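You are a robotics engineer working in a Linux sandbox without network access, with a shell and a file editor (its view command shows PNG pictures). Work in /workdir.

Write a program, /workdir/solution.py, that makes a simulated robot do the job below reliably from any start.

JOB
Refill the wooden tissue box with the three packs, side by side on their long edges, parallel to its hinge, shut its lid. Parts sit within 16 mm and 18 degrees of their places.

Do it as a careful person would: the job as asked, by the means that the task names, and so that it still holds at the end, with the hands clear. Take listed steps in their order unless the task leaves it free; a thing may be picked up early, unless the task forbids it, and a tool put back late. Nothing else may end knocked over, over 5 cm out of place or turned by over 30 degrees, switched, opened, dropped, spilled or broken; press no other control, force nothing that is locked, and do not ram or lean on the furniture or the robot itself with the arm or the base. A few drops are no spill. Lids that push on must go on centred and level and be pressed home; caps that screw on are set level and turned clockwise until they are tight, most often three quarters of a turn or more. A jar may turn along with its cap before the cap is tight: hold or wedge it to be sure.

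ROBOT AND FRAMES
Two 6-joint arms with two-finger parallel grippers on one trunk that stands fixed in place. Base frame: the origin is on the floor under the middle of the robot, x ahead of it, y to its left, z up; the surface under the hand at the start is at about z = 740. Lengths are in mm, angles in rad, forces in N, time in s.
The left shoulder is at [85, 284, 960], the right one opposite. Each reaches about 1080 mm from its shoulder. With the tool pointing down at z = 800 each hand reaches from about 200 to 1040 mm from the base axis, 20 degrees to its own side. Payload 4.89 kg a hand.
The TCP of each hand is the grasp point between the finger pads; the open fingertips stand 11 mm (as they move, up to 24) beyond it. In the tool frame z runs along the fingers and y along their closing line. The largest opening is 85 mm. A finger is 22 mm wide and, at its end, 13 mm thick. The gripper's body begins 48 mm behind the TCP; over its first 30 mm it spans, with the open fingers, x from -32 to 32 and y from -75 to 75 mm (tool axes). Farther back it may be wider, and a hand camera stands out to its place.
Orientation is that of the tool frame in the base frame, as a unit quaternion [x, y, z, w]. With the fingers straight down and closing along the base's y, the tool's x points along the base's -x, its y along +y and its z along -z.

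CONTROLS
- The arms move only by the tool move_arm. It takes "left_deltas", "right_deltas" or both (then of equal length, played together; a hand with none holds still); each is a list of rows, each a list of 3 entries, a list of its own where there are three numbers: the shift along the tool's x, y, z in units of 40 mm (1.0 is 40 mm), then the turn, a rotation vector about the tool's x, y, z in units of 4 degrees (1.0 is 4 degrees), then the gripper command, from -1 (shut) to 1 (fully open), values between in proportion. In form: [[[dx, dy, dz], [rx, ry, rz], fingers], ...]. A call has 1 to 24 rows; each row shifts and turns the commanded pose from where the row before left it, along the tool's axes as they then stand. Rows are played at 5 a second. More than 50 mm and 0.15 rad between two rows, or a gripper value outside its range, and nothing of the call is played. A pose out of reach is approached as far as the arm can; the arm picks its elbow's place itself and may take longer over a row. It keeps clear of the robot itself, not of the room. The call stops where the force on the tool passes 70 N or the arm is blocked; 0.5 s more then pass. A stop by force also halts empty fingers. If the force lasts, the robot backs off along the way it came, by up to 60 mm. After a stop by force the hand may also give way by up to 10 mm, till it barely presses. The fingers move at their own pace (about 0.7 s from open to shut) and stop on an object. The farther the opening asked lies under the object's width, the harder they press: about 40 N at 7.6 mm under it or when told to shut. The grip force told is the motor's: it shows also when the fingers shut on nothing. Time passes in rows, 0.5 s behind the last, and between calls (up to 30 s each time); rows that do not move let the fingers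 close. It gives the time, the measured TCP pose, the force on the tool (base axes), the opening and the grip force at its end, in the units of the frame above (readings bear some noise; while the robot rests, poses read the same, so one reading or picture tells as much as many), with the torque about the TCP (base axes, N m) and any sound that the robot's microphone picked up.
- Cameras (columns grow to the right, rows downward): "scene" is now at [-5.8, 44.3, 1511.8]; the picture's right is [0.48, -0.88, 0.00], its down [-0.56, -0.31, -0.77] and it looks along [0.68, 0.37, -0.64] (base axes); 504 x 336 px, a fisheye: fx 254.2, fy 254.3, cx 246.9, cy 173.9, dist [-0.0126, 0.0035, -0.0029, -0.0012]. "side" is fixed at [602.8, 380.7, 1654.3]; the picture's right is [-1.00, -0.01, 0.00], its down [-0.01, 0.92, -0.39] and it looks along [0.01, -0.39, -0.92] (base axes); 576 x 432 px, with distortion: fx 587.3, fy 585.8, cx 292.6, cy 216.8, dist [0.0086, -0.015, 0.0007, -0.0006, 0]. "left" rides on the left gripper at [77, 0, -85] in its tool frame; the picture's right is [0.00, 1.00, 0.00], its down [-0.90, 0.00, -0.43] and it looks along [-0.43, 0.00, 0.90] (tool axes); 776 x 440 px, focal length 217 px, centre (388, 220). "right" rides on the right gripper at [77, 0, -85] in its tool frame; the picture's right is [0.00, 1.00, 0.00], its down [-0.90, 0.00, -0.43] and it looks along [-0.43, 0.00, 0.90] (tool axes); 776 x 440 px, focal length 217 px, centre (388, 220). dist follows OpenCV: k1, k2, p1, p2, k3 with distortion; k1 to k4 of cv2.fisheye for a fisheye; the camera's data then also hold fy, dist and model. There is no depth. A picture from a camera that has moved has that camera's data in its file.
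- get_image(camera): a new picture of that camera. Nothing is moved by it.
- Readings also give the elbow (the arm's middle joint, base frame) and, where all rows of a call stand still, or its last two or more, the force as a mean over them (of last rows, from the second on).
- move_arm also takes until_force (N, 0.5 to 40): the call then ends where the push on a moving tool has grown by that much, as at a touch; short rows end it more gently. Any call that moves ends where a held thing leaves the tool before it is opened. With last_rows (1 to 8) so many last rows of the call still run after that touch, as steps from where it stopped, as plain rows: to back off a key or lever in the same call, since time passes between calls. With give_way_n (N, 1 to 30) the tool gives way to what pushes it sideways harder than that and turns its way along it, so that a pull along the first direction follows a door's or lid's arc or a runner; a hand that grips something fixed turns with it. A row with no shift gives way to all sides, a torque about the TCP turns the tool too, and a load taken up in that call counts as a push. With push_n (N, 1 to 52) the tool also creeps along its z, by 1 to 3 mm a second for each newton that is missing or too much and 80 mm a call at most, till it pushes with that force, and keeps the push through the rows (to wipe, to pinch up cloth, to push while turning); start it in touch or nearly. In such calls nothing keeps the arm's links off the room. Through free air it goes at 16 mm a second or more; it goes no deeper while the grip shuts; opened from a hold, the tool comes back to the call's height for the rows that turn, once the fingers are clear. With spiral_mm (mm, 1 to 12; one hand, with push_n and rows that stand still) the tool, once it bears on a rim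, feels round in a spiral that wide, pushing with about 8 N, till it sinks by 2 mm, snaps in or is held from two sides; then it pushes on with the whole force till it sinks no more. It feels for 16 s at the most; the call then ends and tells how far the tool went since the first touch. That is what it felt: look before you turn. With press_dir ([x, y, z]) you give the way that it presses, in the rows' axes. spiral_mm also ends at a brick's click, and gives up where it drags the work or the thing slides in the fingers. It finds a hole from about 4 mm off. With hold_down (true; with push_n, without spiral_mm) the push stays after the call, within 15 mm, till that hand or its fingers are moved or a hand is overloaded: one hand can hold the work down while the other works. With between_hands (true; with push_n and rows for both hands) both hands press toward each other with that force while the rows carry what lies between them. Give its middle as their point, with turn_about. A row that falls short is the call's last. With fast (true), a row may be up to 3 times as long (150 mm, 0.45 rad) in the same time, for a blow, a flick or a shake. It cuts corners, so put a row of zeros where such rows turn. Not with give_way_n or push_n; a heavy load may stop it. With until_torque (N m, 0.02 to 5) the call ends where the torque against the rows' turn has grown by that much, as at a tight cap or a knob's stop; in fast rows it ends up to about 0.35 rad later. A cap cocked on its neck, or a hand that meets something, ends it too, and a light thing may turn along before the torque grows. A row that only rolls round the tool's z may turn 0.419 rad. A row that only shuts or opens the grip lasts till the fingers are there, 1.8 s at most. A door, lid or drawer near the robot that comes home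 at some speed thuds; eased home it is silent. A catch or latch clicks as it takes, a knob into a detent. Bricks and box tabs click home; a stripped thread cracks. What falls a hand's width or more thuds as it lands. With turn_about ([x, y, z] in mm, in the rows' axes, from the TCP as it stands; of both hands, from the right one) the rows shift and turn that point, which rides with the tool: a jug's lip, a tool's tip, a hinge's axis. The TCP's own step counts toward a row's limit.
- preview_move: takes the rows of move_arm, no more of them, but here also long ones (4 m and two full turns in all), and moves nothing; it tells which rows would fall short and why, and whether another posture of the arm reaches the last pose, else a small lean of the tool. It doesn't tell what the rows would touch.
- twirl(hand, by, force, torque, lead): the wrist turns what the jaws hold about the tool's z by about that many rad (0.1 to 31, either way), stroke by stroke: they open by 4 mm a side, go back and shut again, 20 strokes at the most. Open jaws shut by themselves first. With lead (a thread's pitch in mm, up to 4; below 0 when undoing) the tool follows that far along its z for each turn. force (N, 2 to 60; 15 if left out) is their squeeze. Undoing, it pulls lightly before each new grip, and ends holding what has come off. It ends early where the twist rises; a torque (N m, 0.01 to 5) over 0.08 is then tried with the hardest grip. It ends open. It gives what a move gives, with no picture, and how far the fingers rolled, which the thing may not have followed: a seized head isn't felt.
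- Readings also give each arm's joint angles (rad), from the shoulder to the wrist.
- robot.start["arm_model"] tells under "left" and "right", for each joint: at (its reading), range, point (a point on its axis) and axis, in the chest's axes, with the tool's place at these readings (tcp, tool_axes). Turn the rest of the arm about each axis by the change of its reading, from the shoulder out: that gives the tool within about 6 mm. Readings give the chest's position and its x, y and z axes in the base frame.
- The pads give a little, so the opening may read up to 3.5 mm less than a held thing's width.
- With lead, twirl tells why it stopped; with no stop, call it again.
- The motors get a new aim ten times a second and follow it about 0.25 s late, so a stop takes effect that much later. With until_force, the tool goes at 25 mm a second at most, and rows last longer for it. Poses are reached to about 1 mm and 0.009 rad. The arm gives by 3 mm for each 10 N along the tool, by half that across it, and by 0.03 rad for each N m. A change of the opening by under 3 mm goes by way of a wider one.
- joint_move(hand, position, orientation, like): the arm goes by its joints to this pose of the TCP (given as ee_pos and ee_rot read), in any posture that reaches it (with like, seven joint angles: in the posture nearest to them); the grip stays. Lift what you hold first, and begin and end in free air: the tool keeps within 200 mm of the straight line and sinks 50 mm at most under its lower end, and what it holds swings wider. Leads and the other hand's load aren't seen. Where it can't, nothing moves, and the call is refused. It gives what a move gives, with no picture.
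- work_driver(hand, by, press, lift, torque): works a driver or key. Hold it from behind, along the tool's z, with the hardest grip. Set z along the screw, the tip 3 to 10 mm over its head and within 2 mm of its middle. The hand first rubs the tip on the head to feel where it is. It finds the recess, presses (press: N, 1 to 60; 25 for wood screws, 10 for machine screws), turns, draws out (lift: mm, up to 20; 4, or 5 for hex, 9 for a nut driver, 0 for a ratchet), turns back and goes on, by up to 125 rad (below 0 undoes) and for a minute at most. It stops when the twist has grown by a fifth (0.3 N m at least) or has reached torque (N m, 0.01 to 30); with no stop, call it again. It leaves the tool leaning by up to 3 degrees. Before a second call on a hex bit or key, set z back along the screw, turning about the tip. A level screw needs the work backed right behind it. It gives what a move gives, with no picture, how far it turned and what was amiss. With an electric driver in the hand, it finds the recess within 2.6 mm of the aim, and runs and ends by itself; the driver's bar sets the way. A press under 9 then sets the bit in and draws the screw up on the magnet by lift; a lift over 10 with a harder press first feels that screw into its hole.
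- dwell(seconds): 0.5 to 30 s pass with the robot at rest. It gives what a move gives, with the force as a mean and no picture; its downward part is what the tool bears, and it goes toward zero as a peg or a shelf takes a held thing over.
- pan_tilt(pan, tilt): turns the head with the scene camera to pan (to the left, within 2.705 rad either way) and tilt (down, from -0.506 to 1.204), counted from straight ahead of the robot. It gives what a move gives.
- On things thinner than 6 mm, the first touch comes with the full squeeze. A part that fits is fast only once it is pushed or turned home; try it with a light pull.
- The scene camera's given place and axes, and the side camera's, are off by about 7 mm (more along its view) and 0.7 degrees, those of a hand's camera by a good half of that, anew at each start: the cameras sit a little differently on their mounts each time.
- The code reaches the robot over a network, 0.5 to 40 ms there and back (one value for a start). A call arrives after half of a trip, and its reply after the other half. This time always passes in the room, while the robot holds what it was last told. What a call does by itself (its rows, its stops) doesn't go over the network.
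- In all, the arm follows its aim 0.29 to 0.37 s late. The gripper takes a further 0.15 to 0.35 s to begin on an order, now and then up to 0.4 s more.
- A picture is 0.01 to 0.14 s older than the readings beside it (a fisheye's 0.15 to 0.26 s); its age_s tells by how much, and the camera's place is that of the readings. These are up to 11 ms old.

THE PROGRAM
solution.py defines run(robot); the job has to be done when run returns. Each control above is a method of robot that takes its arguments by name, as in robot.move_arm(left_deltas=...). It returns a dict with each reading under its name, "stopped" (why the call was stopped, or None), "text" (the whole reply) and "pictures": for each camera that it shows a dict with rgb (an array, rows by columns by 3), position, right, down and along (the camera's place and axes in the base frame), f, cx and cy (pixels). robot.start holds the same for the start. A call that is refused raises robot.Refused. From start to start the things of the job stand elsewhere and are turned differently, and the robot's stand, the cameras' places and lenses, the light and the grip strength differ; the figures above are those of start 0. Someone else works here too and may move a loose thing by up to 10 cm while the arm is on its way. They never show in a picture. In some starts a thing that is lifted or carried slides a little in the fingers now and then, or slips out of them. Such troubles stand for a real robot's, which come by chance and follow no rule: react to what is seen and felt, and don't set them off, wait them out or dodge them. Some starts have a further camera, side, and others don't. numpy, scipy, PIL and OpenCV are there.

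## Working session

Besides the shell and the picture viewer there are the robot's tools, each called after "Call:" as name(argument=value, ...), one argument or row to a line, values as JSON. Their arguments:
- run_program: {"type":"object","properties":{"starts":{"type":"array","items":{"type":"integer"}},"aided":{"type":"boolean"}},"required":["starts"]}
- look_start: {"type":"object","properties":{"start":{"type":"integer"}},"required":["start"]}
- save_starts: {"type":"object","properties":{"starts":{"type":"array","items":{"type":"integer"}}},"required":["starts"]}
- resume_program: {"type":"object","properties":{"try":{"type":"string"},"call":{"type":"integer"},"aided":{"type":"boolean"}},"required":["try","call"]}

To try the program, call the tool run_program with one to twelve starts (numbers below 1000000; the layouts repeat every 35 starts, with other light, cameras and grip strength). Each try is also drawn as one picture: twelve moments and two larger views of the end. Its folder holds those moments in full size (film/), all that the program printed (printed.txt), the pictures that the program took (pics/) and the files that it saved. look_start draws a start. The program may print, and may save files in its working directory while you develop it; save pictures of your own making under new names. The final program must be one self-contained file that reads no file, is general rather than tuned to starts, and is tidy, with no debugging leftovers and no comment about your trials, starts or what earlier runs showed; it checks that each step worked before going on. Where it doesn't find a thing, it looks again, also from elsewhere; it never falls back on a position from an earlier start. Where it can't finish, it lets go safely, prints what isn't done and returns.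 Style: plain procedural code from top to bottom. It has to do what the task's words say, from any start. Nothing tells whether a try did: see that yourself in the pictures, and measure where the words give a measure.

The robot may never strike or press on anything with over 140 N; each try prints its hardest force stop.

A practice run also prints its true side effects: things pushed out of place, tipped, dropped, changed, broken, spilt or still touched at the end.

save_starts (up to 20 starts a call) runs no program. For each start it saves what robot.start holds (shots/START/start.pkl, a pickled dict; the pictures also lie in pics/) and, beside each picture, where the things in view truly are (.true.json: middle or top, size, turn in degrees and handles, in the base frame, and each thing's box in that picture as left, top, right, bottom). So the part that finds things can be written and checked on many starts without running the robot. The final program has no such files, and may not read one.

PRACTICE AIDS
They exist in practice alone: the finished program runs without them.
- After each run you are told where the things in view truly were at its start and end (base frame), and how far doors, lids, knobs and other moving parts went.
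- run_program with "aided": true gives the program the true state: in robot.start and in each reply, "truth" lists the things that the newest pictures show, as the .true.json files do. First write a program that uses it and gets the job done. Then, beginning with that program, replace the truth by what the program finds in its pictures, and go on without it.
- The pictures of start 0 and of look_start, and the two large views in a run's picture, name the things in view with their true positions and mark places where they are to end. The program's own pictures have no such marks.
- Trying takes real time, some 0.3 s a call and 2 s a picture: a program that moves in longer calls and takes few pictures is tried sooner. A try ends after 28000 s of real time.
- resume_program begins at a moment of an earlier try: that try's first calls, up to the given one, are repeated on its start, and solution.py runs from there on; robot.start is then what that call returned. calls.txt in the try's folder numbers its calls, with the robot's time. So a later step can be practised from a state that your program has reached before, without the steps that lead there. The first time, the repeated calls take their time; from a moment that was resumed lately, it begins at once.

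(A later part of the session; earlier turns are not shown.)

```bash
cd /workdir && ls && cat build.sh && wc -l src/core.py src/see.py src/job.py && diff src/see.py src/see_044.py; diff src/job.py src/job_044.py; diff src/core.py src/core_044.py
```

```text
__pycache__
build.sh
cal.pkl
cal2.pkl
calfit.py
calfit2.py
cast.py
cast2.py
chk.py
e1.py
edit.py
ev.sh
exp.sh
final_043.py
final_044.py
keep_018.py
last.sh
layouts.py
lg.sh
lib.py
log.txt
mont.py
off.py
pics
runs
sheet.py
shots
sm.sh
solution.py
src
start0
t1.py
t10.py
t11.py
t12.py
t13.py
t14.py
t15.py
t16.py
t17.py
t18.py
t19.py
t2.py
t20.py
t21.py
t22.py
t23.py
t24.py
t25.py
t26.py
t27.py
t28.py
t29.py
t3.py
t30.py
t31.py
t32.py
t33.py
t34.py
t4.py
t5.py
t6.py
t7.py
t8.py
t9.py
t_reach.py
tab.py
vis.py
#!/bin/bash
cd /workdir
case $1 in
 final) cat src/core.py src/see.py src/job.py > solution.py;;
 dev) cat src/core.py src/see.py src/job.py src/dev.py > solution.py;;
 stub) cat src/core.py src/stub.py src/job.py src/dev.py > solution.py;;
esac
python3 -m py_compile solution.py && wc -l solution.py
  286 src/core.py
  532 src/see.py
  554 src/job.py
 1372 total
39,51d38
< def balanced(hand, rgb):
<     """The colours and their logarithms, relative to the picture's pale surfaces; and where it glares."""
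<     logs = np.log(cv2.GaussianBlur(rgb, (0, 0), 1.0) + 10)
<     bright, clipped = logs.mean(2) > np.median(logs.mean(2)), rgb > 0.96 * rgb.max()
<     tint = now["tint"].setdefault(hand, np.median(logs[bright], axis=0))    # the first picture is mostly table and room
<     colour = np.ptp(logs - tint, axis=2) + clipped.any(2)
<     plain = bright & (colour <= max(0.17, np.percentile(colour[bright], 3)))
<     logs -= np.median(logs[plain], axis=0)
<     logs = np.where(clipped, logs.max(2, keepdims=True), logs)
<     white = np.median(rgb[plain], axis=0)
<     return rgb * max(180, np.median(white)) / white, logs, clipped[..., 0] & (rgb[..., 1] > 0.78 * rgb.max())
< 
< 
60c47,51
<     rgb, logs, glare = balanced(hand, picture["rgb"].astype(np.float32))
---
>     rgb = picture["rgb"].astype(np.float32)
>     logs = np.log(cv2.GaussianBlur(rgb, (0, 0), 1.0) + 10)
>     light = logs.mean(2)
>     plain = (np.ptp(logs, axis=2) < 0.3) & (light > np.median(light)) & (rgb.max(2) < 250)
>     logs -= np.median(logs[plain], axis=0)
62a54
>     glare = rgb[..., 0] > 0.96 * rgb[..., 0].max()
64a57
>     rgb *= max(1, 180 / np.median(rgb[plain]))
545,546c545,546
<     now.update(robot=robot, reply=robot.start, mount={hand: np.eye(4) for hand in SIDE}, tint={}, box=None,
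<                lid=0.0, packs=[], stowed=[], misses=[], edge=None, clutter=None)
---
>     now.update(robot=robot, reply=robot.start, mount={hand: np.eye(4) for hand in SIDE}, box=None, lid=0.0,
>                packs=[], stowed=[], misses=[], edge=None, clutter=None)
```

```bash
cd /workdir && cat src/core.py
```

```text
"""Open the tissue box, stand the three packs in it along the hinge, and shut it.

Poses are 4x4 matrices in the base frame. A block is a pose whose axes are scaled by its half sizes.
The box frame lies in the middle of the box's top: x along the hinge, y toward the hinge, z up.
"""
import contextlib
import itertools

import cv2
import numpy as np
from scipy.spatial import cKDTree
from scipy.spatial.transform import Rotation

TABLE = 740.0
BOX_HEIGHT = 92.0
BOX_FLOOR = -87.5                       # this and the next two are in the box frame
FRONT_RIM = -6.0
INNER_FRONT = -57.5
STRIP = 41.7                            # wood between the lid's front edge and its hole
LID_LENGTH = 115.9                      # from the hinge to the lid's front edge
LID_OPEN = 104.0
PACK = np.array([53.0, 16.0, 36.5])     # half sizes of a pack on its long edge
BAND = 13.6                             # half the width of its green band
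GRIP_DEPTH = 22.0
SQUEEZE = 9.0                           # how far under a pack's width the fingers are sent
FINE = 1.0                              # the finest blur, in mm, at which pictures are compared with models
OUTLINE = np.array([                    # straight edges of one half of the open gripper, in the tool frame
    [12.8, -70.7, -64.9, 12.9, -73.3, -43.4], [-10.4, -61.6, -41.8, -11.2, -60.2, -55.5],
    [18.0, -29.5, -68.6, 18.2, -37.8, -58.8], [-10.0, -42.55, 7.6, -10.1, -42.55, -25.0],
    [11.0, -47.8, 6.6, 11.0, -43.4, 6.6], [8.3, -55.3, -23.1, 7.7, -55.7, -3.3],
    [11.0, -14.4, -50.1, 11.0, -8.1, -50.1], [11.1, -5.5, -50.8, 11.0, -0.7, -52.1],
    [8.1, -66.7, -35.3, 8.0, -61.3, -33.2], [17.6, -31.9, -47.7, 17.9, -22.2, -59.1]]).reshape(-1, 2, 3)
SIDE = {"left": 1, "right": -1}
ARM_BASE = {hand: np.array([60, 420 * side, 960]) for hand, side in SIDE.items()}
UPPER_ARM, FOREARM, WRIST_LINK, WRIST_TO_TCP = 425, 392, 100, 242
DOWN = np.diag([-1.0, 1.0, -1.0, 1.0])
HALF_TURN = np.diag([-1.0, -1.0, 1.0, 1.0])
STILL = [0.0, 0.0, 0.0]

now = {}                                # the robot, its last reply and what is known of the scene


# ---------------------------------------------------------------- geometry

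def unit(vector):
    return vector / (np.linalg.norm(vector, axis=-1, keepdims=True) + 1e-12)


def shift(x, y, z):
    pose = np.eye(4)
    pose[:3, 3] = x, y, z
    return pose


def turn(x, y, z):
    """The pose turned by a rotation vector in degrees."""
    pose = np.eye(4)
    pose[:3, :3] = Rotation.from_rotvec(np.radians([x, y, z])).as_matrix()
    return pose


def span(x0, x1, y0, y1, z0, z1):
    half = np.abs([x1 - x0, y1 - y0, z1 - z0]) / 2
    return shift((x0 + x1) / 2, (y0 + y1) / 2, (z0 + z1) / 2) @ np.diag([*half, 1])


def bar(start, end, radius):
    along = unit(end - start)
    level = unit(np.cross([0, 0, 1], along))
    block = shift(*(start + end) / 2)
    block[:3, :3] = radius * np.column_stack([along, level, np.cross(along, level)])
    block[:3, 0] += (end - start) / 2
    return block


def sizes(block):
    return np.linalg.norm(block[:3, :3], axis=0)


def frame_of(block):
    return block / [*sizes(block), 1]


def stance(block, z):
    """The same block with its axis number z as the upward z, and y as the shorter of the other two."""
    half, axes = sizes(block), frame_of(block)[:3, :3]
    y, x = sorted({0, 1, 2} - {z}, key=lambda i: half[i])
    up = axes[:, z] * np.sign(axes[2, z])
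    result = block.copy()
    result[:3, :3] = np.column_stack([np.cross(axes[:, y], up), axes[:, y], up]) * half[[x, y, z]]
    return result


def upright(block):
    return stance(block, int(np.argmax(np.abs(frame_of(block)[2, :3]))))


def distance(first, second):
    return float(np.linalg.norm(first[:3, 3] - second[:3, 3]))


def clearances(blocks, others):
    """The clearance of each block from each of the others; negative where they overlap."""
    a, b = np.broadcast_arrays(np.array(blocks)[:, None, :3], np.array(others)[None, :, :3])
    edges_a, edges_b = a[..., :3].swapaxes(-1, -2), b[..., :3].swapaxes(-1, -2)
    crossed = np.cross(edges_a[..., None, :], edges_b[..., None, :, :]).reshape(*a.shape[:2], 9, 3)
    axes = unit(np.concatenate([edges_a, edges_b, crossed + 1e-6], axis=2))
    apart = np.abs(axes @ (a - b)[..., 3:])[..., 0]
    return (apart - np.abs(axes @ a[..., :3]).sum(-1) - np.abs(axes @ b[..., :3]).sum(-1)).max(-1)


def gap(blocks, others):
    return float(clearances(blocks, others).min()) if len(blocks) and len(others) else np.inf


def hinge(angle):
    return shift(0, 52.4, -3) @ turn(-angle, 0, 0)


def box_blocks(box, angle):
    """Front, back and side walls, floor and lid."""
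    return list(box @ np.array([span(-59, 59, -63.5, -57.5, -92, -6), span(-59, 59, 57.5, 63.5, -92, 0),
                                span(-65, -59, -63.5, 63.5, -92, 0), span(59, 65, -63.5, 63.5, -92, 0),
                                span(-59, 59, -57.5, 57.5, -92, BOX_FLOOR),
                                hinge(angle) @ span(-58.2, 58.2, -LID_LENGTH, 3.4, -3, 3)]))


def tip(opening):
    """How far the fingertips stand beyond the TCP."""
    return np.sqrt(57.15 ** 2 - (opening / 2 - 6.2) ** 2) - 33.15


def gripper_blocks(tool, opening):
    pad, end = opening / 2, tip(opening)
    parts = [span(-22, 22, -45, 45, -58, -48), span(-38, 38, -45, 45, -240, -58), span(-55, 95, -40, 40, -240, -75)]
    for s in (1, -1):
        parts += [span(-11, 11, s * pad, s * (pad + 14), end - 14, end),
                  span(-13, 13, s * pad, s * (pad + 20), end - 28, end - 14),
                  span(-15, 15, s * pad, s * (pad + 31), end - 60, end - 28),
                  span(-13.5, 13.5, s * 45, s * 76, -96, -36)]
    return list(tool @ np.array(parts))


# ---------------------------------------------------------------- arms

def reading(hand, name):
    return now["reply"][f"{hand}_{name}"]


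def tool_pose(hand):
    pose = shift(*reading(hand, "ee_pos"))
    pose[:3, :3] = Rotation.from_quat(reading(hand, "ee_rot")).as_matrix()
    return pose


def arm_layout(hand, place, pointing):
    """The direction of the wrist's link, and the way from the arm's base to the end of the forearm."""
    wrist = place - WRIST_TO_TCP * pointing - ARM_BASE[hand]
    heading = np.arctan2(wrist[1], wrist[0]) + SIDE[hand] * np.arcsin(134 / max(134, np.hypot(*wrist[:2])))
    across = np.array([-np.sin(heading), np.cos(heading), 0])
    link = unit(np.cross(pointing, across))
    return link, wrist - WRIST_LINK * link - across * (wrist @ across)


def spare_reach(hand, tool):
    """What is left of the reach, short of the nearly straight arm."""
    return UPPER_ARM + FOREARM - 8 - np.linalg.norm(arm_layout(hand, tool[:3, 3], tool[:3, 2])[1])


def limb_blocks(hand, tool, opening):
    """Gripper, wrist and forearm."""
    link, end = arm_layout(hand, tool[:3, 3], tool[:3, 2])
    bend = np.arccos(min(1, (end @ end + FOREARM ** 2 - UPPER_ARM ** 2) / (2 * FOREARM * np.linalg.norm(end))))
    elbow = end - FOREARM * Rotation.from_rotvec(bend * unit(np.cross([0, 0, 1], end))).apply(unit(end))
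    wrist = (tool @ [0, 0, -WRIST_TO_TCP, 1])[:3]
    joints = wrist, wrist - WRIST_LINK * link, ARM_BASE[hand] + end, ARM_BASE[hand] + elbow
    return gripper_blocks(tool, opening) + [bar(a, b, 65) for a, b in zip(joints, joints[1:])]


def wrist_roll(hand, tool):
    link = arm_layout(hand, tool[:3, 3], tool[:3, 2])[0]
    return np.degrees(np.arctan2(link @ tool[:3, 1], -link @ tool[:3, 0]))


def within_reach(hand, tool, pivot=0.0):
    """The pose, leaned away from the arm's base about a point on its axis as far as the reach demands."""
    centre = (tool @ [0, 0, pivot, 1])[:3]
    outward = unit(centre[:2] - ARM_BASE[hand][:2])
    for lean in range(46):
        leaned = shift(*centre) @ turn(lean * outward[1], -lean * outward[0], 0) @ shift(*-centre) @ tool
        if spare_reach(hand, leaned) >= 0:
            break
    return leaned


def poses_between(hand, start, goal, step):
    """Poses along the straight way, with the wrist turning inside its range."""
    rolls = wrist_roll(hand, start), wrist_roll(hand, goal)
    swing = np.degrees(np.arccos(np.clip(start[:3, 2] @ goal[:3, 2], -1, 1)))
    count = int(max(distance(start, goal) / step, (abs(rolls[1] - rolls[0]) + swing) / 6.5)) + 1
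    while True:
        poses = [start]
        for part in np.linspace(0, 1, count + 1)[1:]:
            pose = start + part * (goal - start)
            pointing = unit(pose[:3, 2])
            link = arm_layout(hand, pose[:3, 3], pointing)[0]
            pose[:3, :3] = np.column_stack([-link, np.cross(link, pointing), pointing])
            poses.append(pose @ turn(0, 0, rolls[0] + part * (rolls[1] - rolls[0])))
        if all(np.trace(a[:3, :3].T @ b[:3, :3]) > 1 + 2 * np.cos(0.14) for a, b in zip(poses, poses[1:])):
            return poses[1:]
        count += 1


def move(hand, goals, opening, step=40.0, rest=2, **options):
    """Take the tool through the goals. Returns False if the robot stopped on the way."""
    poses = [tool_pose(hand)]
    for goal in goals:
        poses += poses_between(hand, poses[-1], goal, step)
    fingers = float(np.clip(opening / 42.5 - 1, -1, 1))
    rows = []
    for before, after in zip(poses, poses[1:]):
        change = np.linalg.inv(before) @ after
        spin = Rotation.from_matrix(change[:3, :3]).as_rotvec(degrees=True)
        rows.append([(change[:3, 3] / 40).tolist(), (spin / 4).tolist(), fingers])
    rows += [[STILL, STILL, fingers]] * rest
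    for first in range(0, len(rows), 24):
        now["reply"] = now["robot"].move_arm(**{f"{hand}_deltas": rows[first:first + 24]}, **options)
        if now["reply"]["stopped"]:
            return False
    return True


def set_fingers(hand, opening):
    move(hand, [], opening, rest=6)


def known_packs():
    return now["packs"] + [now["box"] @ pack for pack in now["stowed"]]


def obstacles(without=None):
    if now["box"] is None:
        return []
    packs = [pack for pack in known_packs() if without is None or distance(pack, without) > 1]
    return packs + box_blocks(now["box"], now["lid"])


def raised(hand, tool, height):
    return within_reach(hand, shift(0, 0, max(0, height - tool[2, 3])) @ tool)


def travel(hand, goal, opening, load=None):
    """Go up, across at the lowest clear height, and down to the goal. The load is a block in the tool frame."""
    start = tool_pose(hand)
    in_the_way = obstacles() + [span(0, 2000, -1000, 1000, TABLE, TABLE + BOX_HEIGHT)]
    sideways = unit(np.cross(goal[:3, 3] - start[:3, 3], [0, 0, 1]))
    for height, swerve in itertools.product(np.arange(max(start[2, 3], goal[2, 3]), 1200, 15), (0, 70, -70, 140, -140)):
        way = [raised(hand, start, height), raised(hand, goal, height)]
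        if swerve:
            direct = poses_between(hand, *way, 25)
            way.insert(1, shift(*swerve * sideways) @ direct[len(direct) // 2])
            if not 700 < way[1][0, 3] < 950 or spare_reach(hand, way[1]) < 0:
                continue
        poses = way[:1] + [pose for leg in zip(way, way[1:]) for pose in poses_between(hand, *leg, 25)]
        swept = [block for pose in poses for block in limb_blocks(hand, pose, opening)]
        swept += [] if load is None else [pose @ load for pose in poses]
        if height > 1045 or gap(swept, in_the_way) > 12:
            break
    return move(hand, way + [goal], opening)


def let_go(hand, opening, lift=60):
    set_fingers(hand, opening)
    move(hand, [raised(hand, tool_pose(hand), min(tool_pose(hand)[2, 3] + lift, 1040))], opening, step=15)


def park(hand):
    travel(hand, shift(520, 520 * SIDE[hand], 1030) @ DOWN, 85)


def use(hand):
    """Give the hand the table to itself."""
    other, = set(SIDE) - {hand}
    if abs(tool_pose(other)[1, 3]) < 480:
        park(other)
    return hand
```

```bash
cd /workdir && sed -n 1,290p src/see.py
```

```text
# ---------------------------------------------------------------- pictures

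def apply(pose, points):
    return points @ pose[..., :3, :3].swapaxes(-1, -2) + pose[..., None, :3, 3]


def project(lens, points):
    """Pixels of the points, for any number of 3x4 projections."""
    local = lens.astype(np.float32) @ np.vstack([points.T, np.ones(len(points))]).astype(np.float32)
    return (local[..., :2, :] / np.maximum(local[..., 2:, :], 1e-3)).swapaxes(-1, -2)


def sample(image, pixels, method=cv2.INTER_LINEAR):
    rows = np.ascontiguousarray(pixels.reshape(-1, *pixels.shape[-2:]))
    return cv2.remap(image, rows, None, method).reshape(pixels.shape[:-1] + image.shape[2:])


def first_hit(origins, rays, blocks):
    """At what multiple of each ray from its origin the first block is met."""
    nearest = np.full(rays.shape[:-1], np.inf, np.float32)
    for inverse in map(np.linalg.inv, blocks):
        start = apply(inverse, origins).astype(np.float32)
        slowness = 1 / (rays @ inverse[:3, :3].T + 1e-9).astype(np.float32)
        middle, half = np.moveaxis(-start * slowness, -1, 0), np.moveaxis(np.abs(slowness), -1, 0)
        enter, leave = np.maximum.reduce(list(middle - half)), np.minimum.reduce(list(middle + half))
        nearest = np.where((enter < leave) & (enter > 0), np.minimum(nearest, enter), nearest)
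    return nearest


def covered(view, blocks):
    """The view, with what lies behind the blocks marked as hidden."""
    rows, columns = np.indices(view["depth"].shape) * 4
    rays = np.dstack([columns, rows, np.ones_like(rows)]) @ np.linalg.inv(view["lens"][:, :3]).T
    return {**view, "depth": np.minimum(view["depth"], first_hit(view["place"][None], rays, blocks))}


def balanced(hand, rgb):
    """The colours and their logarithms, relative to the picture's pale surfaces; and where it glares."""
    logs = np.log(cv2.GaussianBlur(rgb, (0, 0), 1.0) + 10)
    bright, clipped = logs.mean(2) > np.median(logs.mean(2)), rgb > 0.96 * rgb.max()
    tint = now["tint"].setdefault(hand, np.median(logs[bright], axis=0))    # the first picture is mostly table and room
    colour = np.ptp(logs - tint, axis=2) + clipped.any(2)
    plain = bright & (colour <= max(0.17, np.percentile(colour[bright], 3)))
    logs -= np.median(logs[plain], axis=0)
    logs = np.where(clipped, logs.max(2, keepdims=True), logs)
    white = np.median(rgb[plain], axis=0)
    return rgb * max(180, np.median(white)) / white, logs, clipped[..., 0] & (rgb[..., 1] > 0.78 * rgb.max())


def look(hand, hiding=None):
    """A picture of the hand's camera, with maps of how much each pixel looks like band, paper and wood."""
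    picture = now["robot"].get_image(camera=hand)["pictures"][hand]
    camera = shift(*picture["position"])
    camera[:3, :3] = np.column_stack([picture["right"], picture["down"], picture["along"]])
    tool = tool_pose(hand)
    camera = tool @ now["mount"][hand] @ np.linalg.inv(tool) @ camera
    inner = np.array([[picture["f"], 0, picture["cx"] - 0.5], [0, picture["f"], picture["cy"] - 0.5], [0, 0, 1]])
    rgb, logs, glare = balanced(hand, picture["rgb"].astype(np.float32))
    red, green, blue = np.moveaxis(logs, 2, 0)
    band = np.clip(np.minimum(1.8 * green - red - 0.8 * blue - 0.26, green - red - 0.05) / 0.1, -1, 1)
    wood = np.clip(np.minimum(green - blue - 0.13 + 0.09 * glare, red - green + 0.12) / 0.04, -1, 1)
    paper = np.clip(np.minimum(0.22 - np.ptp(logs, axis=2), logs.mean(2) + 1.0) / 0.06, -1, 0.25)
    view = dict(rgb=rgb, place=camera[:3, 3], lens=inner @ np.linalg.inv(camera)[:3], f=picture["f"], logs=logs,
                stuff=np.dstack([band, paper, wood]), blurred={},
                depth=np.full((rgb.shape[0] // 4, rgb.shape[1] // 4), 1e4, np.float32))
    return covered(view, hiding or gripper_blocks(tool, reading(hand, "opening")))


def slopes(image, sigma):
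    """Column and row slopes, scaled so that a step shows with its height."""
    smooth = cv2.GaussianBlur(image, (0, 0), sigma)
    return [cv2.Scharr(smooth, -1, *order, scale=np.hypot(sigma, 0.9) * 2.5 / 32) for order in ((1, 0), (0, 1))]


def blurred(view, sigma):
    """The picture's edge tensor and its maps at this blur, in pixels."""
    level = int(np.clip(np.round(2 * np.log2(sigma)), -1, 7))
    if level not in view["blurred"]:
        across, down = slopes(view["rgb"], 2 ** (level / 2))
        tensor = np.dstack([(a * b).mean(2) for a, b in ((across, across), (across, down), (down, down))])
        view["blurred"][level] = tensor, cv2.GaussianBlur(view["stuff"], (0, 0), 2 ** (level / 2))
    return view["blurred"][level]


# ---------------------------------------------------------------- models and their fit

def pieces(lines, step):
    """Polylines cut into short pieces, as pairs of end points."""
    cuts = [np.linspace(a, b, int(np.linalg.norm(np.subtract(a, b)) / step) + 2)
            for line in lines for a, b in zip(line, line[1:])]
    return np.concatenate([np.stack([cut[:-1], cut[1:]], 1) for cut in cuts])


def edges_of(block):
    corners = itertools.combinations(itertools.product((-1, 1), repeat=3), 2)
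    edges = np.array([pair for pair in corners if np.abs(np.subtract(*pair)).sum() == 2])
    return list(apply(block, edges))


def patches_of(block, counts):
    """Small patches all over the block: their middles, and their outward normals scaled by area."""
    middles, normals = [], []
    for axis, side in itertools.product(range(3), (-1, 1)):
        ticks = [[side] if i == axis else (2 * np.arange(n) + 1) / n - 1 for i, n in enumerate(counts)]
        face = list(itertools.product(*ticks))
        area = 4 * np.prod(np.delete(sizes(block), axis)) / len(face)
        middles += face
        normals += [side * area * frame_of(block)[:3, axis]] * len(face)
    return apply(block, np.array(middles)), np.array(normals)


def pack_model(half, step=11):
    """Edges and surface of a pack with these half sizes; the band runs round its longest axis."""
    body, long = np.diag([*half, 1]), np.argmax(half)
    band = np.diag([*np.where(half == half[long], BAND, half), 1])
    lines = edges_of(body) + [edge for edge in edges_of(band) if edge[0, long] == edge[1, long]]
    middles, normals = patches_of(body, np.round(half / half[long] * 88 / step).astype(int) + (half < 20))
    edges = pieces(lines, step)
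    return dict(edges=edges, sides=np.trunc(1.001 * edges.mean(1) / half), middles=middles, normals=normals,
                solids=[body], stuff=np.eye(3)[np.where(np.abs(middles[:, long]) < BAND, 0, 1)])


def box_model(angle, step=11):
    """Edges and wooden surface of the box, with its lid at this angle."""
    lid, is_open = box_blocks(np.eye(4), angle)[-1], bool(angle > 50)
    body = span(-65, 65, -63.5, 63.5, -BOX_HEIGHT, FRONT_RIM)
    lines = [edge for edge in edges_of(body) if edge[:, 2].min() < FRONT_RIM - 1]
    lines += [[(-65, -63.5, 0), (-65, 64, 0), (65, 64, 0), (65, -63.5, 0)], [(-59, 58, 0), (59, 58, 0)]]
    middles, normals = patches_of(body, (4, 4, 2))
    middles, normals = middles[normals[:, 2] == 0], normals[normals[:, 2] == 0]
    if is_open:
        lines += [[(-59, y, FRONT_RIM), (59, y, FRONT_RIM)] for y in (-63.5, INNER_FRONT)]
        lines += [[(x, 57.5, 0), (x, -63.5, 0), (x * 65 / 59, -63.5, 0)] for x in (-59, 59)]
    face, oval = -3 if is_open else 3, np.linspace(0, 2 * np.pi, 200 // step)
    on_lid = [np.column_stack([33.5 * np.cos(oval), 20.5 * np.sin(oval) - 55.1, np.full_like(oval, face)]),
              [(58, 3.4, face), (58, -LID_LENGTH, face), (-58, -LID_LENGTH, face), (-58, 3.4, face), (58, 3.4, face)]]
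    if is_open:
        on_lid.append([(-58, -LID_LENGTH, 3), (58, -LID_LENGTH, 3)])
    lines += [apply(hinge(angle), np.array(line)) for line in on_lid]
    spots, outward = patches_of(lid, (4, 4, 1))
    solid = np.linalg.norm(spots - lid[:3, 3], axis=1) > 40
    middles, normals = np.vstack([middles, spots[solid]]), np.vstack([normals, outward[solid]])
    return dict(edges=pieces(lines, step), middles=middles, normals=normals / 3, solids=[body, lid],
                stuff=np.tile([0, 0, 1], (len(middles), 1)))


def in_sight(view, poses, points, solids):
    """For each pose: the points' rays from the camera, and which of them are not hidden."""
    eyes = apply(np.linalg.inv(poses), view["place"][None])
    lenses = view["lens"] @ poses
    pixels, depth = project(lenses, points), lenses[:, 2, :3] @ points.T + lenses[:, 2, 3:]
    free = first_hit(eyes, points - eyes, solids) > 0.995
    free &= (depth > 20) & (sample(view["depth"], pixels / 4, cv2.INTER_NEAREST) > depth - 3)
    return points - eyes, free


def evidence(view, model, poses, blur):
    """For rows of nearby poses: scores of the model's edges and surface, and how much of each is in sight."""
    leading, lenses = poses[:, 0], view["lens"] @ poses
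    scale = view["f"] / np.median(np.linalg.norm(leading[:, :3, 3] - view["place"], axis=1)) * 1.15
    tensor, stuff = blurred(view, blur * scale)
    middles = model["edges"].mean(1)
    along = project(lenses[:, 0], model["edges"][:, 1]) - project(lenses[:, 0], model["edges"][:, 0])
    rays, free = in_sight(view, leading, middles, model["solids"])
    lengths = np.linalg.norm(np.cross(unit(rays), model["edges"][:, 1] - model["edges"][:, 0]), axis=-1) * free
    if "sides" in model:        # the edges of a face that is seen edge-on would all count the same line
        lengths *= np.clip((-unit(rays) * model["sides"]).max(-1) / 0.2, 0, 1)
    x, y = np.moveaxis(unit(along), -1, 0)
    form = np.stack([y * y - 3 * x * x, -8 * x * y, x * x - 3 * y * y], -1)
    step = np.einsum("knmc,kmc->knm", sample(tensor, project(lenses, middles), cv2.INTER_CUBIC), form)
    edges = np.einsum("knm,km->kn", np.log1p(np.sqrt(step.clip(0)) / 6) - 0.6, lengths)
    rays, free = in_sight(view, leading, model["middles"], model["solids"])
    areas = -(unit(rays) * model["normals"]).sum(-1).clip(None, 0) * free / 12
    surface = np.einsum("knmc,kmc->kn", sample(stuff, project(lenses, model["middles"])),
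                        areas[..., None] * model["stuff"])
    return edges, surface, lengths.sum(1), areas.sum(1)


def nudges(steps):
    """Poses from rows of three shifts and three turns in degrees."""
    poses = np.zeros(steps.shape[:-1] + (4, 4))
    turns = Rotation.from_rotvec(np.radians(steps[..., 3:]).reshape(-1, 3)).as_matrix()
    poses[..., :3, :3], poses[..., :3, 3], poses[..., 3, 3] = turns.reshape(*steps.shape[:-1], 3, 3), steps[..., :3], 1
    return poses


def search(score, starts, spread, blurs, count=48, stiffness=0.0):
    """Random search about each start, drawing in on its best tries. Returns the poses and their scores."""
    random, spread = np.random.default_rng(0), np.array(spread, float)
    centres = np.zeros((len(starts), 1, 6))
    tries = random.normal(size=(len(starts), count, 6))
    for blur in blurs:
        tries[:, :1] = centres
        values = score(starts[:, None] @ nudges(tries * spread), blur) - stiffness * (tries ** 2 * (spread > 0)).sum(-1)
        best = np.take_along_axis(tries, np.argsort(-values)[:, :count // 5, None], 1)
        scatter, centres = best - centres, best.mean(1, keepdims=True)
        tries = centres + random.normal(size=(len(starts), count, count // 5)) @ scatter / np.sqrt(count // 5)
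    poses = starts[:, None] @ nudges(centres * spread)
    return poses[:, 0], score(poses, blurs[-1])[:, 0]


def scorer(views, model):
    return lambda poses, blur: sum(sum(evidence(view, model, poses, blur)[:2]) for view in views)


def likeliest(score, poses, blur, count):
    """The best of many poses, leaving out those much like a better one."""
    values = np.concatenate([score(poses[i:i + 1000, None], blur)[:, 0] for i in range(0, len(poses), 1000)])
    poses, chosen = poses[np.argsort(-values)], []
    while len(poses) and len(chosen) < count:
        chosen.append(poses[0])
        poses = poses[np.linalg.norm((poses - poses[0]) * [45, 45, 45, 1], axis=(1, 2)) > 18]
    return np.array(chosen)


def spread_over(places, turns):
    poses = np.repeat(np.array(turns)[None], len(places), 0)
    poses[..., :3, 3] += places[:, None]
    return poses.reshape(-1, 4, 4)


def grid(x0, x1, y0, y1, z, step):
    return np.array(list(itertools.product(np.arange(x0, x1, step), np.arange(y0, y1, step), [z])))


def calibrate(hand):
    """Find how the camera sits on its mount, from the outline of the open gripper."""
    view, tool = look(hand), tool_pose(hand)
    eye = apply(np.linalg.inv(tool), view["place"][None])[0]
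    lens = view["lens"] @ tool @ shift(*eye)
    outline = np.concatenate([OUTLINE, OUTLINE[:, ::-1] * [1, -1, 1]]) - eye
    points = np.linspace(outline[:, 0], outline[:, 1], 7)[1:-1].reshape(-1, 3)
    outward = np.tile(unit(project(lens, outline[:, 1]) - project(lens, outline[:, 0]))[:, ::-1] * [1, -1], (5, 1))
    fields = {blur: np.dstack(slopes(view["rgb"].mean(2), blur)) for blur in (1, 3)}

    def score(poses, blur):
        rise = (sample(fields[blur], project(lens @ poses, points), cv2.INTER_CUBIC) * outward).sum(-1)
        return np.arcsinh(rise / 20).sum(-1)

    start = likeliest(score, spread_over(np.mgrid[-12:13:2, -12:13:2, -16:17:2].reshape(3, -1).T, [np.eye(4)]), 3, 1)
    poses, _ = search(score, start, [3, 3, 3, 0.3, 0.3, 0.3], [3] * 3 + [1] * 20, 200, 0.1)
    now["mount"][hand] = shift(*eye) @ np.linalg.inv(poses[0]) @ shift(*-eye)


def quality(views, model, pose):
    """The score for each millimetre of edge in sight, and how much the surface looks as it should."""
    edges, surface, length, area = np.sum([[part.item() for part in evidence(view, model, pose[None, None], FINE)]
                                           for view in views], 0)
    return (edges + surface) / (length + 60), (surface - 15) / (area + 15)


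def box_candidates(views, anywhere):
    """Poses around where the box was last seen or, for a shut box, wherever wood surrounds a darker middle."""
    if not anywhere or now["lid"] > 50:
        far = 360 if anywhere else 120
        return now["box"] @ spread_over(grid(-far, far + 1, -far, far + 1, 0, 12),
                                        [turn(0, 0, a) for a in range(-40, 41, 10)])
    places = grid(500, 1200, -500, 500, TABLE + BOX_HEIGHT, 9)
    ring = [(0, 0, 0)] + [44 * turn(0, 0, a)[:3, 0] for a in range(0, 360, 30)]
    ranks = []
    for view in views:
        pixels = project(view["lens"], (places[:, None] + ring).reshape(-1, 3)).reshape(-1, len(ring), 2)
        light, wood = sample(view["logs"].mean(2), pixels), sample(view["stuff"], pixels)[:, 1:, 2]
        ranks.append(wood.mean(1) + np.minimum(light.mean(1) - light[:, 0], 0.5))
    return spread_over(places[np.argsort(-np.max(ranks, 0))[:120]], [turn(0, 0, a) for a in range(0, 360, 10)])


def locate_box(views, anywhere=False):
    """Update the box and its lid's angle from the views. Returns whether it was found."""
    poses, fits = box_candidates(views, anywhere), []
    for angles in (0, 10, 16, 24, 32), (100, LID_OPEN, 96, 91, 86, 81):
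        shortlist = likeliest(scorer(views, box_model(angles[0], 30)), poses, 5, 12)
        for angle in angles:
            score = scorer(views, box_model(angle))
            starts = likeliest(score, shortlist, 4, 3)
            if anywhere and angle == 0:
                starts = np.concatenate([starts @ turn(0, 0, a) for a in range(0, 360, 90)])
            fitted, scores = search(score, starts, [5, 5, 0, 0, 0, 4], [4, 3, 2, 1.4, 1.4], 40)
            nearby = np.concatenate([centre @ spread_over(grid(-6, 7, -7.5, 8, 0, 1.5), [np.eye(4)])
                                     for centre in [fitted[np.argmax(scores)]] + [now["box"]] * (not anywhere)])
            (pose,), (value,) = search(score, likeliest(score, nearby, FINE, 1), [1, 1, 0, 0, 0, 1], [FINE] * 5, 40)
            fits.append((value * (1 if angle in (0, LID_OPEN) else 0.86), angle, pose))
    _, angle, pose = max(fits, key=lambda fit: fit[0])
    if max(quality([view], box_model(angle), pose)[0] for view in views) < 0.85:
        return False
    now.update(box=pose, lid=angle)
    return True
```

```bash
cd /workdir && sed -n 290,540p src/see.py
```

```text
def explained(view, blocks):
    """The view without the pixels that show these blocks."""
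    return {**view, "depth": np.where(covered(view, blocks)["depth"] < view["depth"], 0, view["depth"])}


def pack_quality(views, model, pose):
    """The quality of a pack's fit, or zero unless it shows paper, with green just where the band should be."""
    fit, surface = quality(views, model, pose)
    band = quality(views, {**model, "stuff": (2 * model["stuff"] - 1) * [1, 0, 0]}, pose)[1]
    in_shade = distance(pose, now["box"] @ shift(0, 38, BOX_FLOOR + PACK[2])) < 15      # at the back, under the lid
    return fit * (fit > 1.0 - 0.45 * in_shade and surface > -0.3 - 0.2 * in_shade and band > 0.6 - 0.2 * in_shade)


def fit_packs(views, half, candidates, leeway, may_lean, neighbours):
    """Credible packs of these half sizes as (score, block); each is taken as level unless it clearly leans."""
    model, body = pack_model(half), np.diag([*half, 1])

    def score(poses, blur):
        sunk = -clearances((poses @ body).reshape(-1, 4, 4), neighbours).min(1).reshape(poses.shape[:2])
        return scorer(views, model)(poses, blur) - 25 * (sunk - 1.5).clip(0)

    starts = likeliest(scorer(views, pack_model(half, 22)), candidates, 3, 6)
    starts = search(score, starts, [4, 4, leeway, 0, 0, 5], [3, 2, 2, 1.4, 1.4, FINE], stiffness=2)[0]
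    starts = likeliest(score, starts, FINE, 2)
    level = leaning = search(score, starts, [1, 1, leeway, 0, 0, 1], [FINE] * 5, stiffness=1)
    if may_lean:
        leaning = search(score, starts, [3, 3, 5, 9, 7, 3], [3, 2, 2, 1.4, 1.4] + [FINE] * 7, 100)
    fits = []
    for pose, value, leaning_pose, leaning_value in zip(*level, *leaning):
        if pack_quality(views, model, leaning_pose) > max(1.0, pack_quality(views, model, pose)) + 0.3:
            pose, value = leaning_pose, 0.9 * leaning_value
        if pack_quality(views, model, pose) and gap([pose @ body], neighbours) > -6:
            fits.append((value * (1 if half[2] == PACK[2] else 0.85), upright(pose @ body)))
    return fits


def pack_candidates(views, half, centre, radius, floor):
    """Resting poses within the radius whose band would fall on green pixels."""
    places = grid(centre[0] - radius, centre[0] + radius, centre[1] - radius, centre[1] + radius, floor + half[2], 6)
    rise, near = (0, 8) if half[2] == PACK[0] else (half[2], 1)
    green = [sample(blurred(view, near)[1] + 1, project(view["lens"], places + [0, 0, rise])[:, None])[:, 0, 0]
             for view in views]
    return spread_over(places[np.max(green, 0) > 0.8 / near], [turn(0, 0, a) for a in range(0, 180, 12)])


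def clear_of(poses, half, blocks):
    """Those of the poses in which a pack of these half sizes does not sink deep into one of the blocks."""
    for block in blocks:
        poses = poses[clearances(poses @ np.diag([*half, 1]), [block])[:, 0] > -12]
    return poses


def pick_out_packs(views, options, leeway, most):
    """Take the best fitting pack out of the views again and again. Returns the total score and the blocks."""
    total, found, walls = 0, [], box_blocks(now["box"], now["lid"])[:4]
    while len(found) < most:
        options = [(half, clear_of(poses, half, found[-1:] or walls)) for half, poses in options]
        fits = [fit for half, poses in options if len(poses)
                for fit in fit_packs(views, half, poses, leeway, len(options) > 1, walls + found)]
        if not fits:
            break
        score, block = max(fits, key=lambda fit: fit[0])
        total, found, views = total + score, found + [block], [explained(view, [block]) for view in views]
    return total, found


def unexplained_green(view, found):
    """Points at all heights where a pack may be, on the rays of green pixels that the found packs don't explain."""
    depth = explained(view, [block @ np.diag([1.1, 1.3, 1.15, 1]) for block in found])["depth"]
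    green = np.argwhere((blurred(view, 1.4)[1][::4, ::4, 0] > 0.5) & (depth > 90))[:, ::-1] * 4
    rays = np.column_stack([green, np.ones(len(green))]) @ np.linalg.inv(view["lens"][:, :3]).T
    heights = np.arange(TABLE + 25, TABLE + 165, 4) - view["place"][2]
    return (view["place"] + heights[:, None, None] * rays / rays[:, 2:]).reshape(-1, 3)


def find_tumbled(views, centre, radius, found):
    """The block of one more pack near a point, in any attitude, or None."""
    spots = np.concatenate([unexplained_green(view, found) for view in views])
    spots = spots[np.abs(spots[:, :2] - centre).max(1) < radius]
    if len(spots) < 150:
        return None
    random, count, model, rough = np.random.default_rng(0), 120000, pack_model(PACK), pack_model(PACK, 22)
    on_band = random.choice(np.flatnonzero(model["stuff"][:, 0]), count)
    tilts = random.uniform(-90, 90, (count, 1)) * np.eye(6)[random.choice([3, 4], count)]
    places, headings = random.choice(spots, count), random.uniform(0, 180, (count, 1)) * [0, 0, 1]
    poses = nudges(np.column_stack([places, headings])) @ nudges(tilts)
    poses[:, :3, 3] = apply(poses, -model["middles"][on_band, None])[:, 0]
    poses = poses[(poses[:, 2, :3] * unit(model["normals"][on_band])).sum(1) > -0.2]
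    poses = clear_of(poses, PACK, box_blocks(now["box"], now["lid"]) + found + [span(0, 2000, -1000, 1000, 0, TABLE)])
    if not len(poses):
        return None
    views = [explained(view, found) for view in views]
    poses, _ = search(scorer(views, rough), likeliest(scorer(views, rough), poses, 6, 30), [7, 7, 7, 10, 10, 10],
                      [6, 6, 4, 4, 4, 3, 3], 80)
    starts = likeliest(scorer(views, model), poses, 2, 8)
    poses, scores = search(scorer(views, model), starts, [4, 4, 4, 6, 6, 6], [3, 2, 2, 1.4, 1.4] + [FINE] * 7, 100)
    pose = poses[np.argmax(scores)]
    return upright(pose @ np.diag([*PACK, 1])) if pack_quality(views, model, pose) > 1.4 else None


def locate_packs(views, centre, radius, floor, leeway, most):
    """Blocks of the packs near a point: level on their long edges, or lying anyhow if that fits better."""
    options = [(half, pack_candidates(views, half, centre, radius, floor))
               for half in (PACK, PACK[[0, 2, 1]], PACK[[2, 1, 0]])]
    _, found = max((pick_out_packs(views, chosen, leeway, most) for chosen in (options[:1], options)),
                   key=lambda result: result[0])
    tumbled = find_tumbled(views, centre, radius, found) if len(found) < most else None
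    if tumbled is None:
        return found
    views = [explained(view, [tumbled]) for view in views]
    return [tumbled] + locate_packs(views, centre, radius, floor, leeway, most - 1)


def behind_box(views):
    return [covered(view, box_blocks(now["box"], now["lid"])) for view in views]


def over_box(pack):
    return np.abs((np.linalg.inv(now["box"]) @ pack)[:2, 3]).max() < 66


def on_long_edge(pack):
    return np.allclose(sizes(pack), PACK, atol=1)


def seated(pack):
    """Whether a block in the box frame stands on its long edge on the floor, along the hinge."""
    return on_long_edge(pack) and np.abs(np.diag(frame_of(pack))).min() > 0.98 and pack[2, 3] < BOX_FLOOR + PACK[2] + 6


def traced(views, pack):
    """A list with the pack's block if its edges still show near its last pose, else an empty one."""
    model = pack_model(sizes(pack))
    (pose,), _ = search(scorer(views, model), frame_of(pack)[None], [3, 3, 1, 0, 0, 3], [3, 2, 1.4, FINE, FINE])
    return [pose * [*sizes(pack), 1]] if quality(views, model, pose)[0] > 1.2 else []


def locate_stowed(views):
    """Update the packs in the open box, as blocks in its frame, the front one first."""
    if now["lid"] < 50:
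        return
    views, box = behind_box(views), now["box"]
    packs = list(filter(over_box, locate_packs(views, box[:2, 3], 54, box[2, 3] + BOX_FLOOR, 0, 3)))
    for earlier in sorted(now["stowed"], key=seated):
        if len(packs) < 3 and gap([box @ earlier], packs) > -8:
            if not seated(earlier):
                packs += traced(views, box @ earlier)
            elif any(pack[2, 3] > box[2, 3] - 20 for pack in packs):        # one that lies on top may hide it
                packs.append(box @ earlier)
    now["stowed"] = sorted((np.linalg.inv(box) @ pack for pack in packs), key=lambda pack: pack[1, 3])


def locate_loose(views, centre, radius):
    stowed = [now["box"] @ pack for pack in now["stowed"]]
    views = [explained(view, stowed) for view in behind_box(views)]
    return [pack for pack in locate_packs(views, centre, radius, TABLE + 2, 1, 3 - len(stowed)) if not over_box(pack)]


def locate_clutter(views):
    """The table's front edge, and the points where no view shows the bare table or the blue tray's bare floor."""
    places = grid(600, 1050, -400, 400, TABLE, 7)
    bare = np.zeros(len(places), bool)
    for view in views:
        pixels = project(view["lens"], places)[:, None]
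        tensor, logs = sample(blurred(view, 1.4)[0], pixels)[:, 0], sample(view["logs"], pixels)[:, 0]
        pale, blue = (np.ptp(logs, axis=1) < 0.2) & (logs.mean(1) > -0.35), logs[:, 2] - logs[:, 0] > 0.15
        bare |= (tensor[:, 0] + tensor[:, 2] < 200) & (pale | blue) & (pixels[:, 0] > 2).all(1)
    rows = bare.reshape(len(set(places[:, 0])), -1)
    edge = np.flatnonzero((rows[:28] & rows[1:29] & rows[2:30]).mean(1) < 0.15).max(initial=0)
    rows[:edge + 1] = False
    now.update(edge=places[edge * rows.shape[1], 0], clutter=places[~bare])


def survey():
    """Look over the table with both hands, from more places till all is found. Returns whether the box was."""
    box_seen, now["packs"] = False, []
    for x, y in (780, 40), (860, -70), (780, -250), (700, 140), (860, 180):
        goals = {hand: within_reach(hand, shift(x, y + 190 * side, 1030) @ DOWN) for hand, side in SIDE.items()}
        for hand in sorted(SIDE, key=lambda h: SIDE[h] * (tool_pose(h) - goals[h])[1, 3]):
            travel(hand, goals[hand], 85)
        views = [look(hand) for hand in SIDE]
        if now["clutter"] is None:
            locate_clutter(views)
        box_seen = box_seen or now["box"] is not None and locate_box(views) or locate_box(views, anywhere=True)
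        if box_seen:
            seen = locate_loose(views, (830, 0), 450)
            now["packs"] = (seen + [pack for pack in now["packs"] if gap([pack], seen) > -8])[:3 - len(now["stowed"])]
            if len(known_packs()) == 3:
                break
    return box_seen


def see_box(hand, load=None):
    """Look at the box from where the hand is; an empty hand also looks at what is in it."""
    view = look(hand) if load is None else explained(look(hand), [tool_pose(hand) @ load])
    found = locate_box([view])
    if found and load is None:
        locate_stowed([view])
    return found


def see_pack(hand, pack):
    """Look at the pack and its neighbours. Returns the pack that is nearest to its last place, or None."""
    if over_box(pack):
        from_above = now["stowed"]
        if not see_box(hand):
            return None
        now["stowed"] = max(now["stowed"], from_above, key=len)     # from low down the walls hide what is inside
        seen = [now["box"] @ other for other in now["stowed"]]
    else:
        views = behind_box([look(hand)])
        seen = locate_loose(views, pack[:2, 3], 135)
        if gap([pack], seen) > 0:       # from above a pack on end hides its band, and only its edges show
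            seen += traced(views, pack)
        unseen = [other for other in now["packs"] if other is not pack and gap([other], seen) > -8]
        now["packs"] = (seen + sorted(unseen, key=lambda other: -distance(other, pack)))[:3 - len(now["stowed"])]
    return min(seen, key=lambda other: distance(other, pack), default=None)


def squared_up(hand, load):
    """The held pack centred between the pads, and no more aslant than their opening allows."""
    across = frame_of(load)[:3, 1] * np.sign(load[1, 1])
    slant, most = np.degrees(np.arcsin(across[2])), 3.3 * max(0, reading(hand, "opening") - 2 * sizes(load)[1] - 0.3)
    load = shift(0, across @ ([0, 0, 12] - load[:3, 3]), 0) @ load
    return shift(0, 0, 12) @ turn(np.clip(slant, -most, most) - slant, 0, 0) @ shift(0, 0, -12) @ load


def see_load(hand, load):
    """The held pack, which may have slid and swung between the pads, as a block in the tool frame."""
    tool, half = tool_pose(hand), sizes(load)
    view = look(hand, [tool @ span(-12, 12, -45, 45, -240, -49)])       # between the fingers only the palm hides it
    model, expected = pack_model(half), tool @ frame_of(squared_up(hand, load))
    crosswise = np.ptp(model["edges"][..., 1], axis=1) > 0      # the paper's stripes do not run this way
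    model.update({part: np.repeat(model[part], 1 + 2 * crosswise, 0) for part in ("edges", "sides")})
    score = scorer([view], model)
    slides, swings = np.mgrid[-15:16:1.5, 0:1, -24:12:1.5].reshape(3, -1).T, np.arange(-24, 25, 3)
    slides = slides[np.argsort(np.linalg.norm(slides, axis=1))]
    rows = np.array([expected @ spread_over(slides, [turn(0, swing, 0)]) for swing in swings])
    starts = rows[range(len(rows)), score(rows, 1.2).argmax(1)]
    poses, scores = search(score, starts, [1, 1, 1, 1.2, 1, 0.8], [1.4] + [FINE] * 7, 50, 2)
    return np.linalg.inv(tool) @ poses[np.argmax(scores - 8 * np.abs(swings))] @ np.diag([*half, 1])
```

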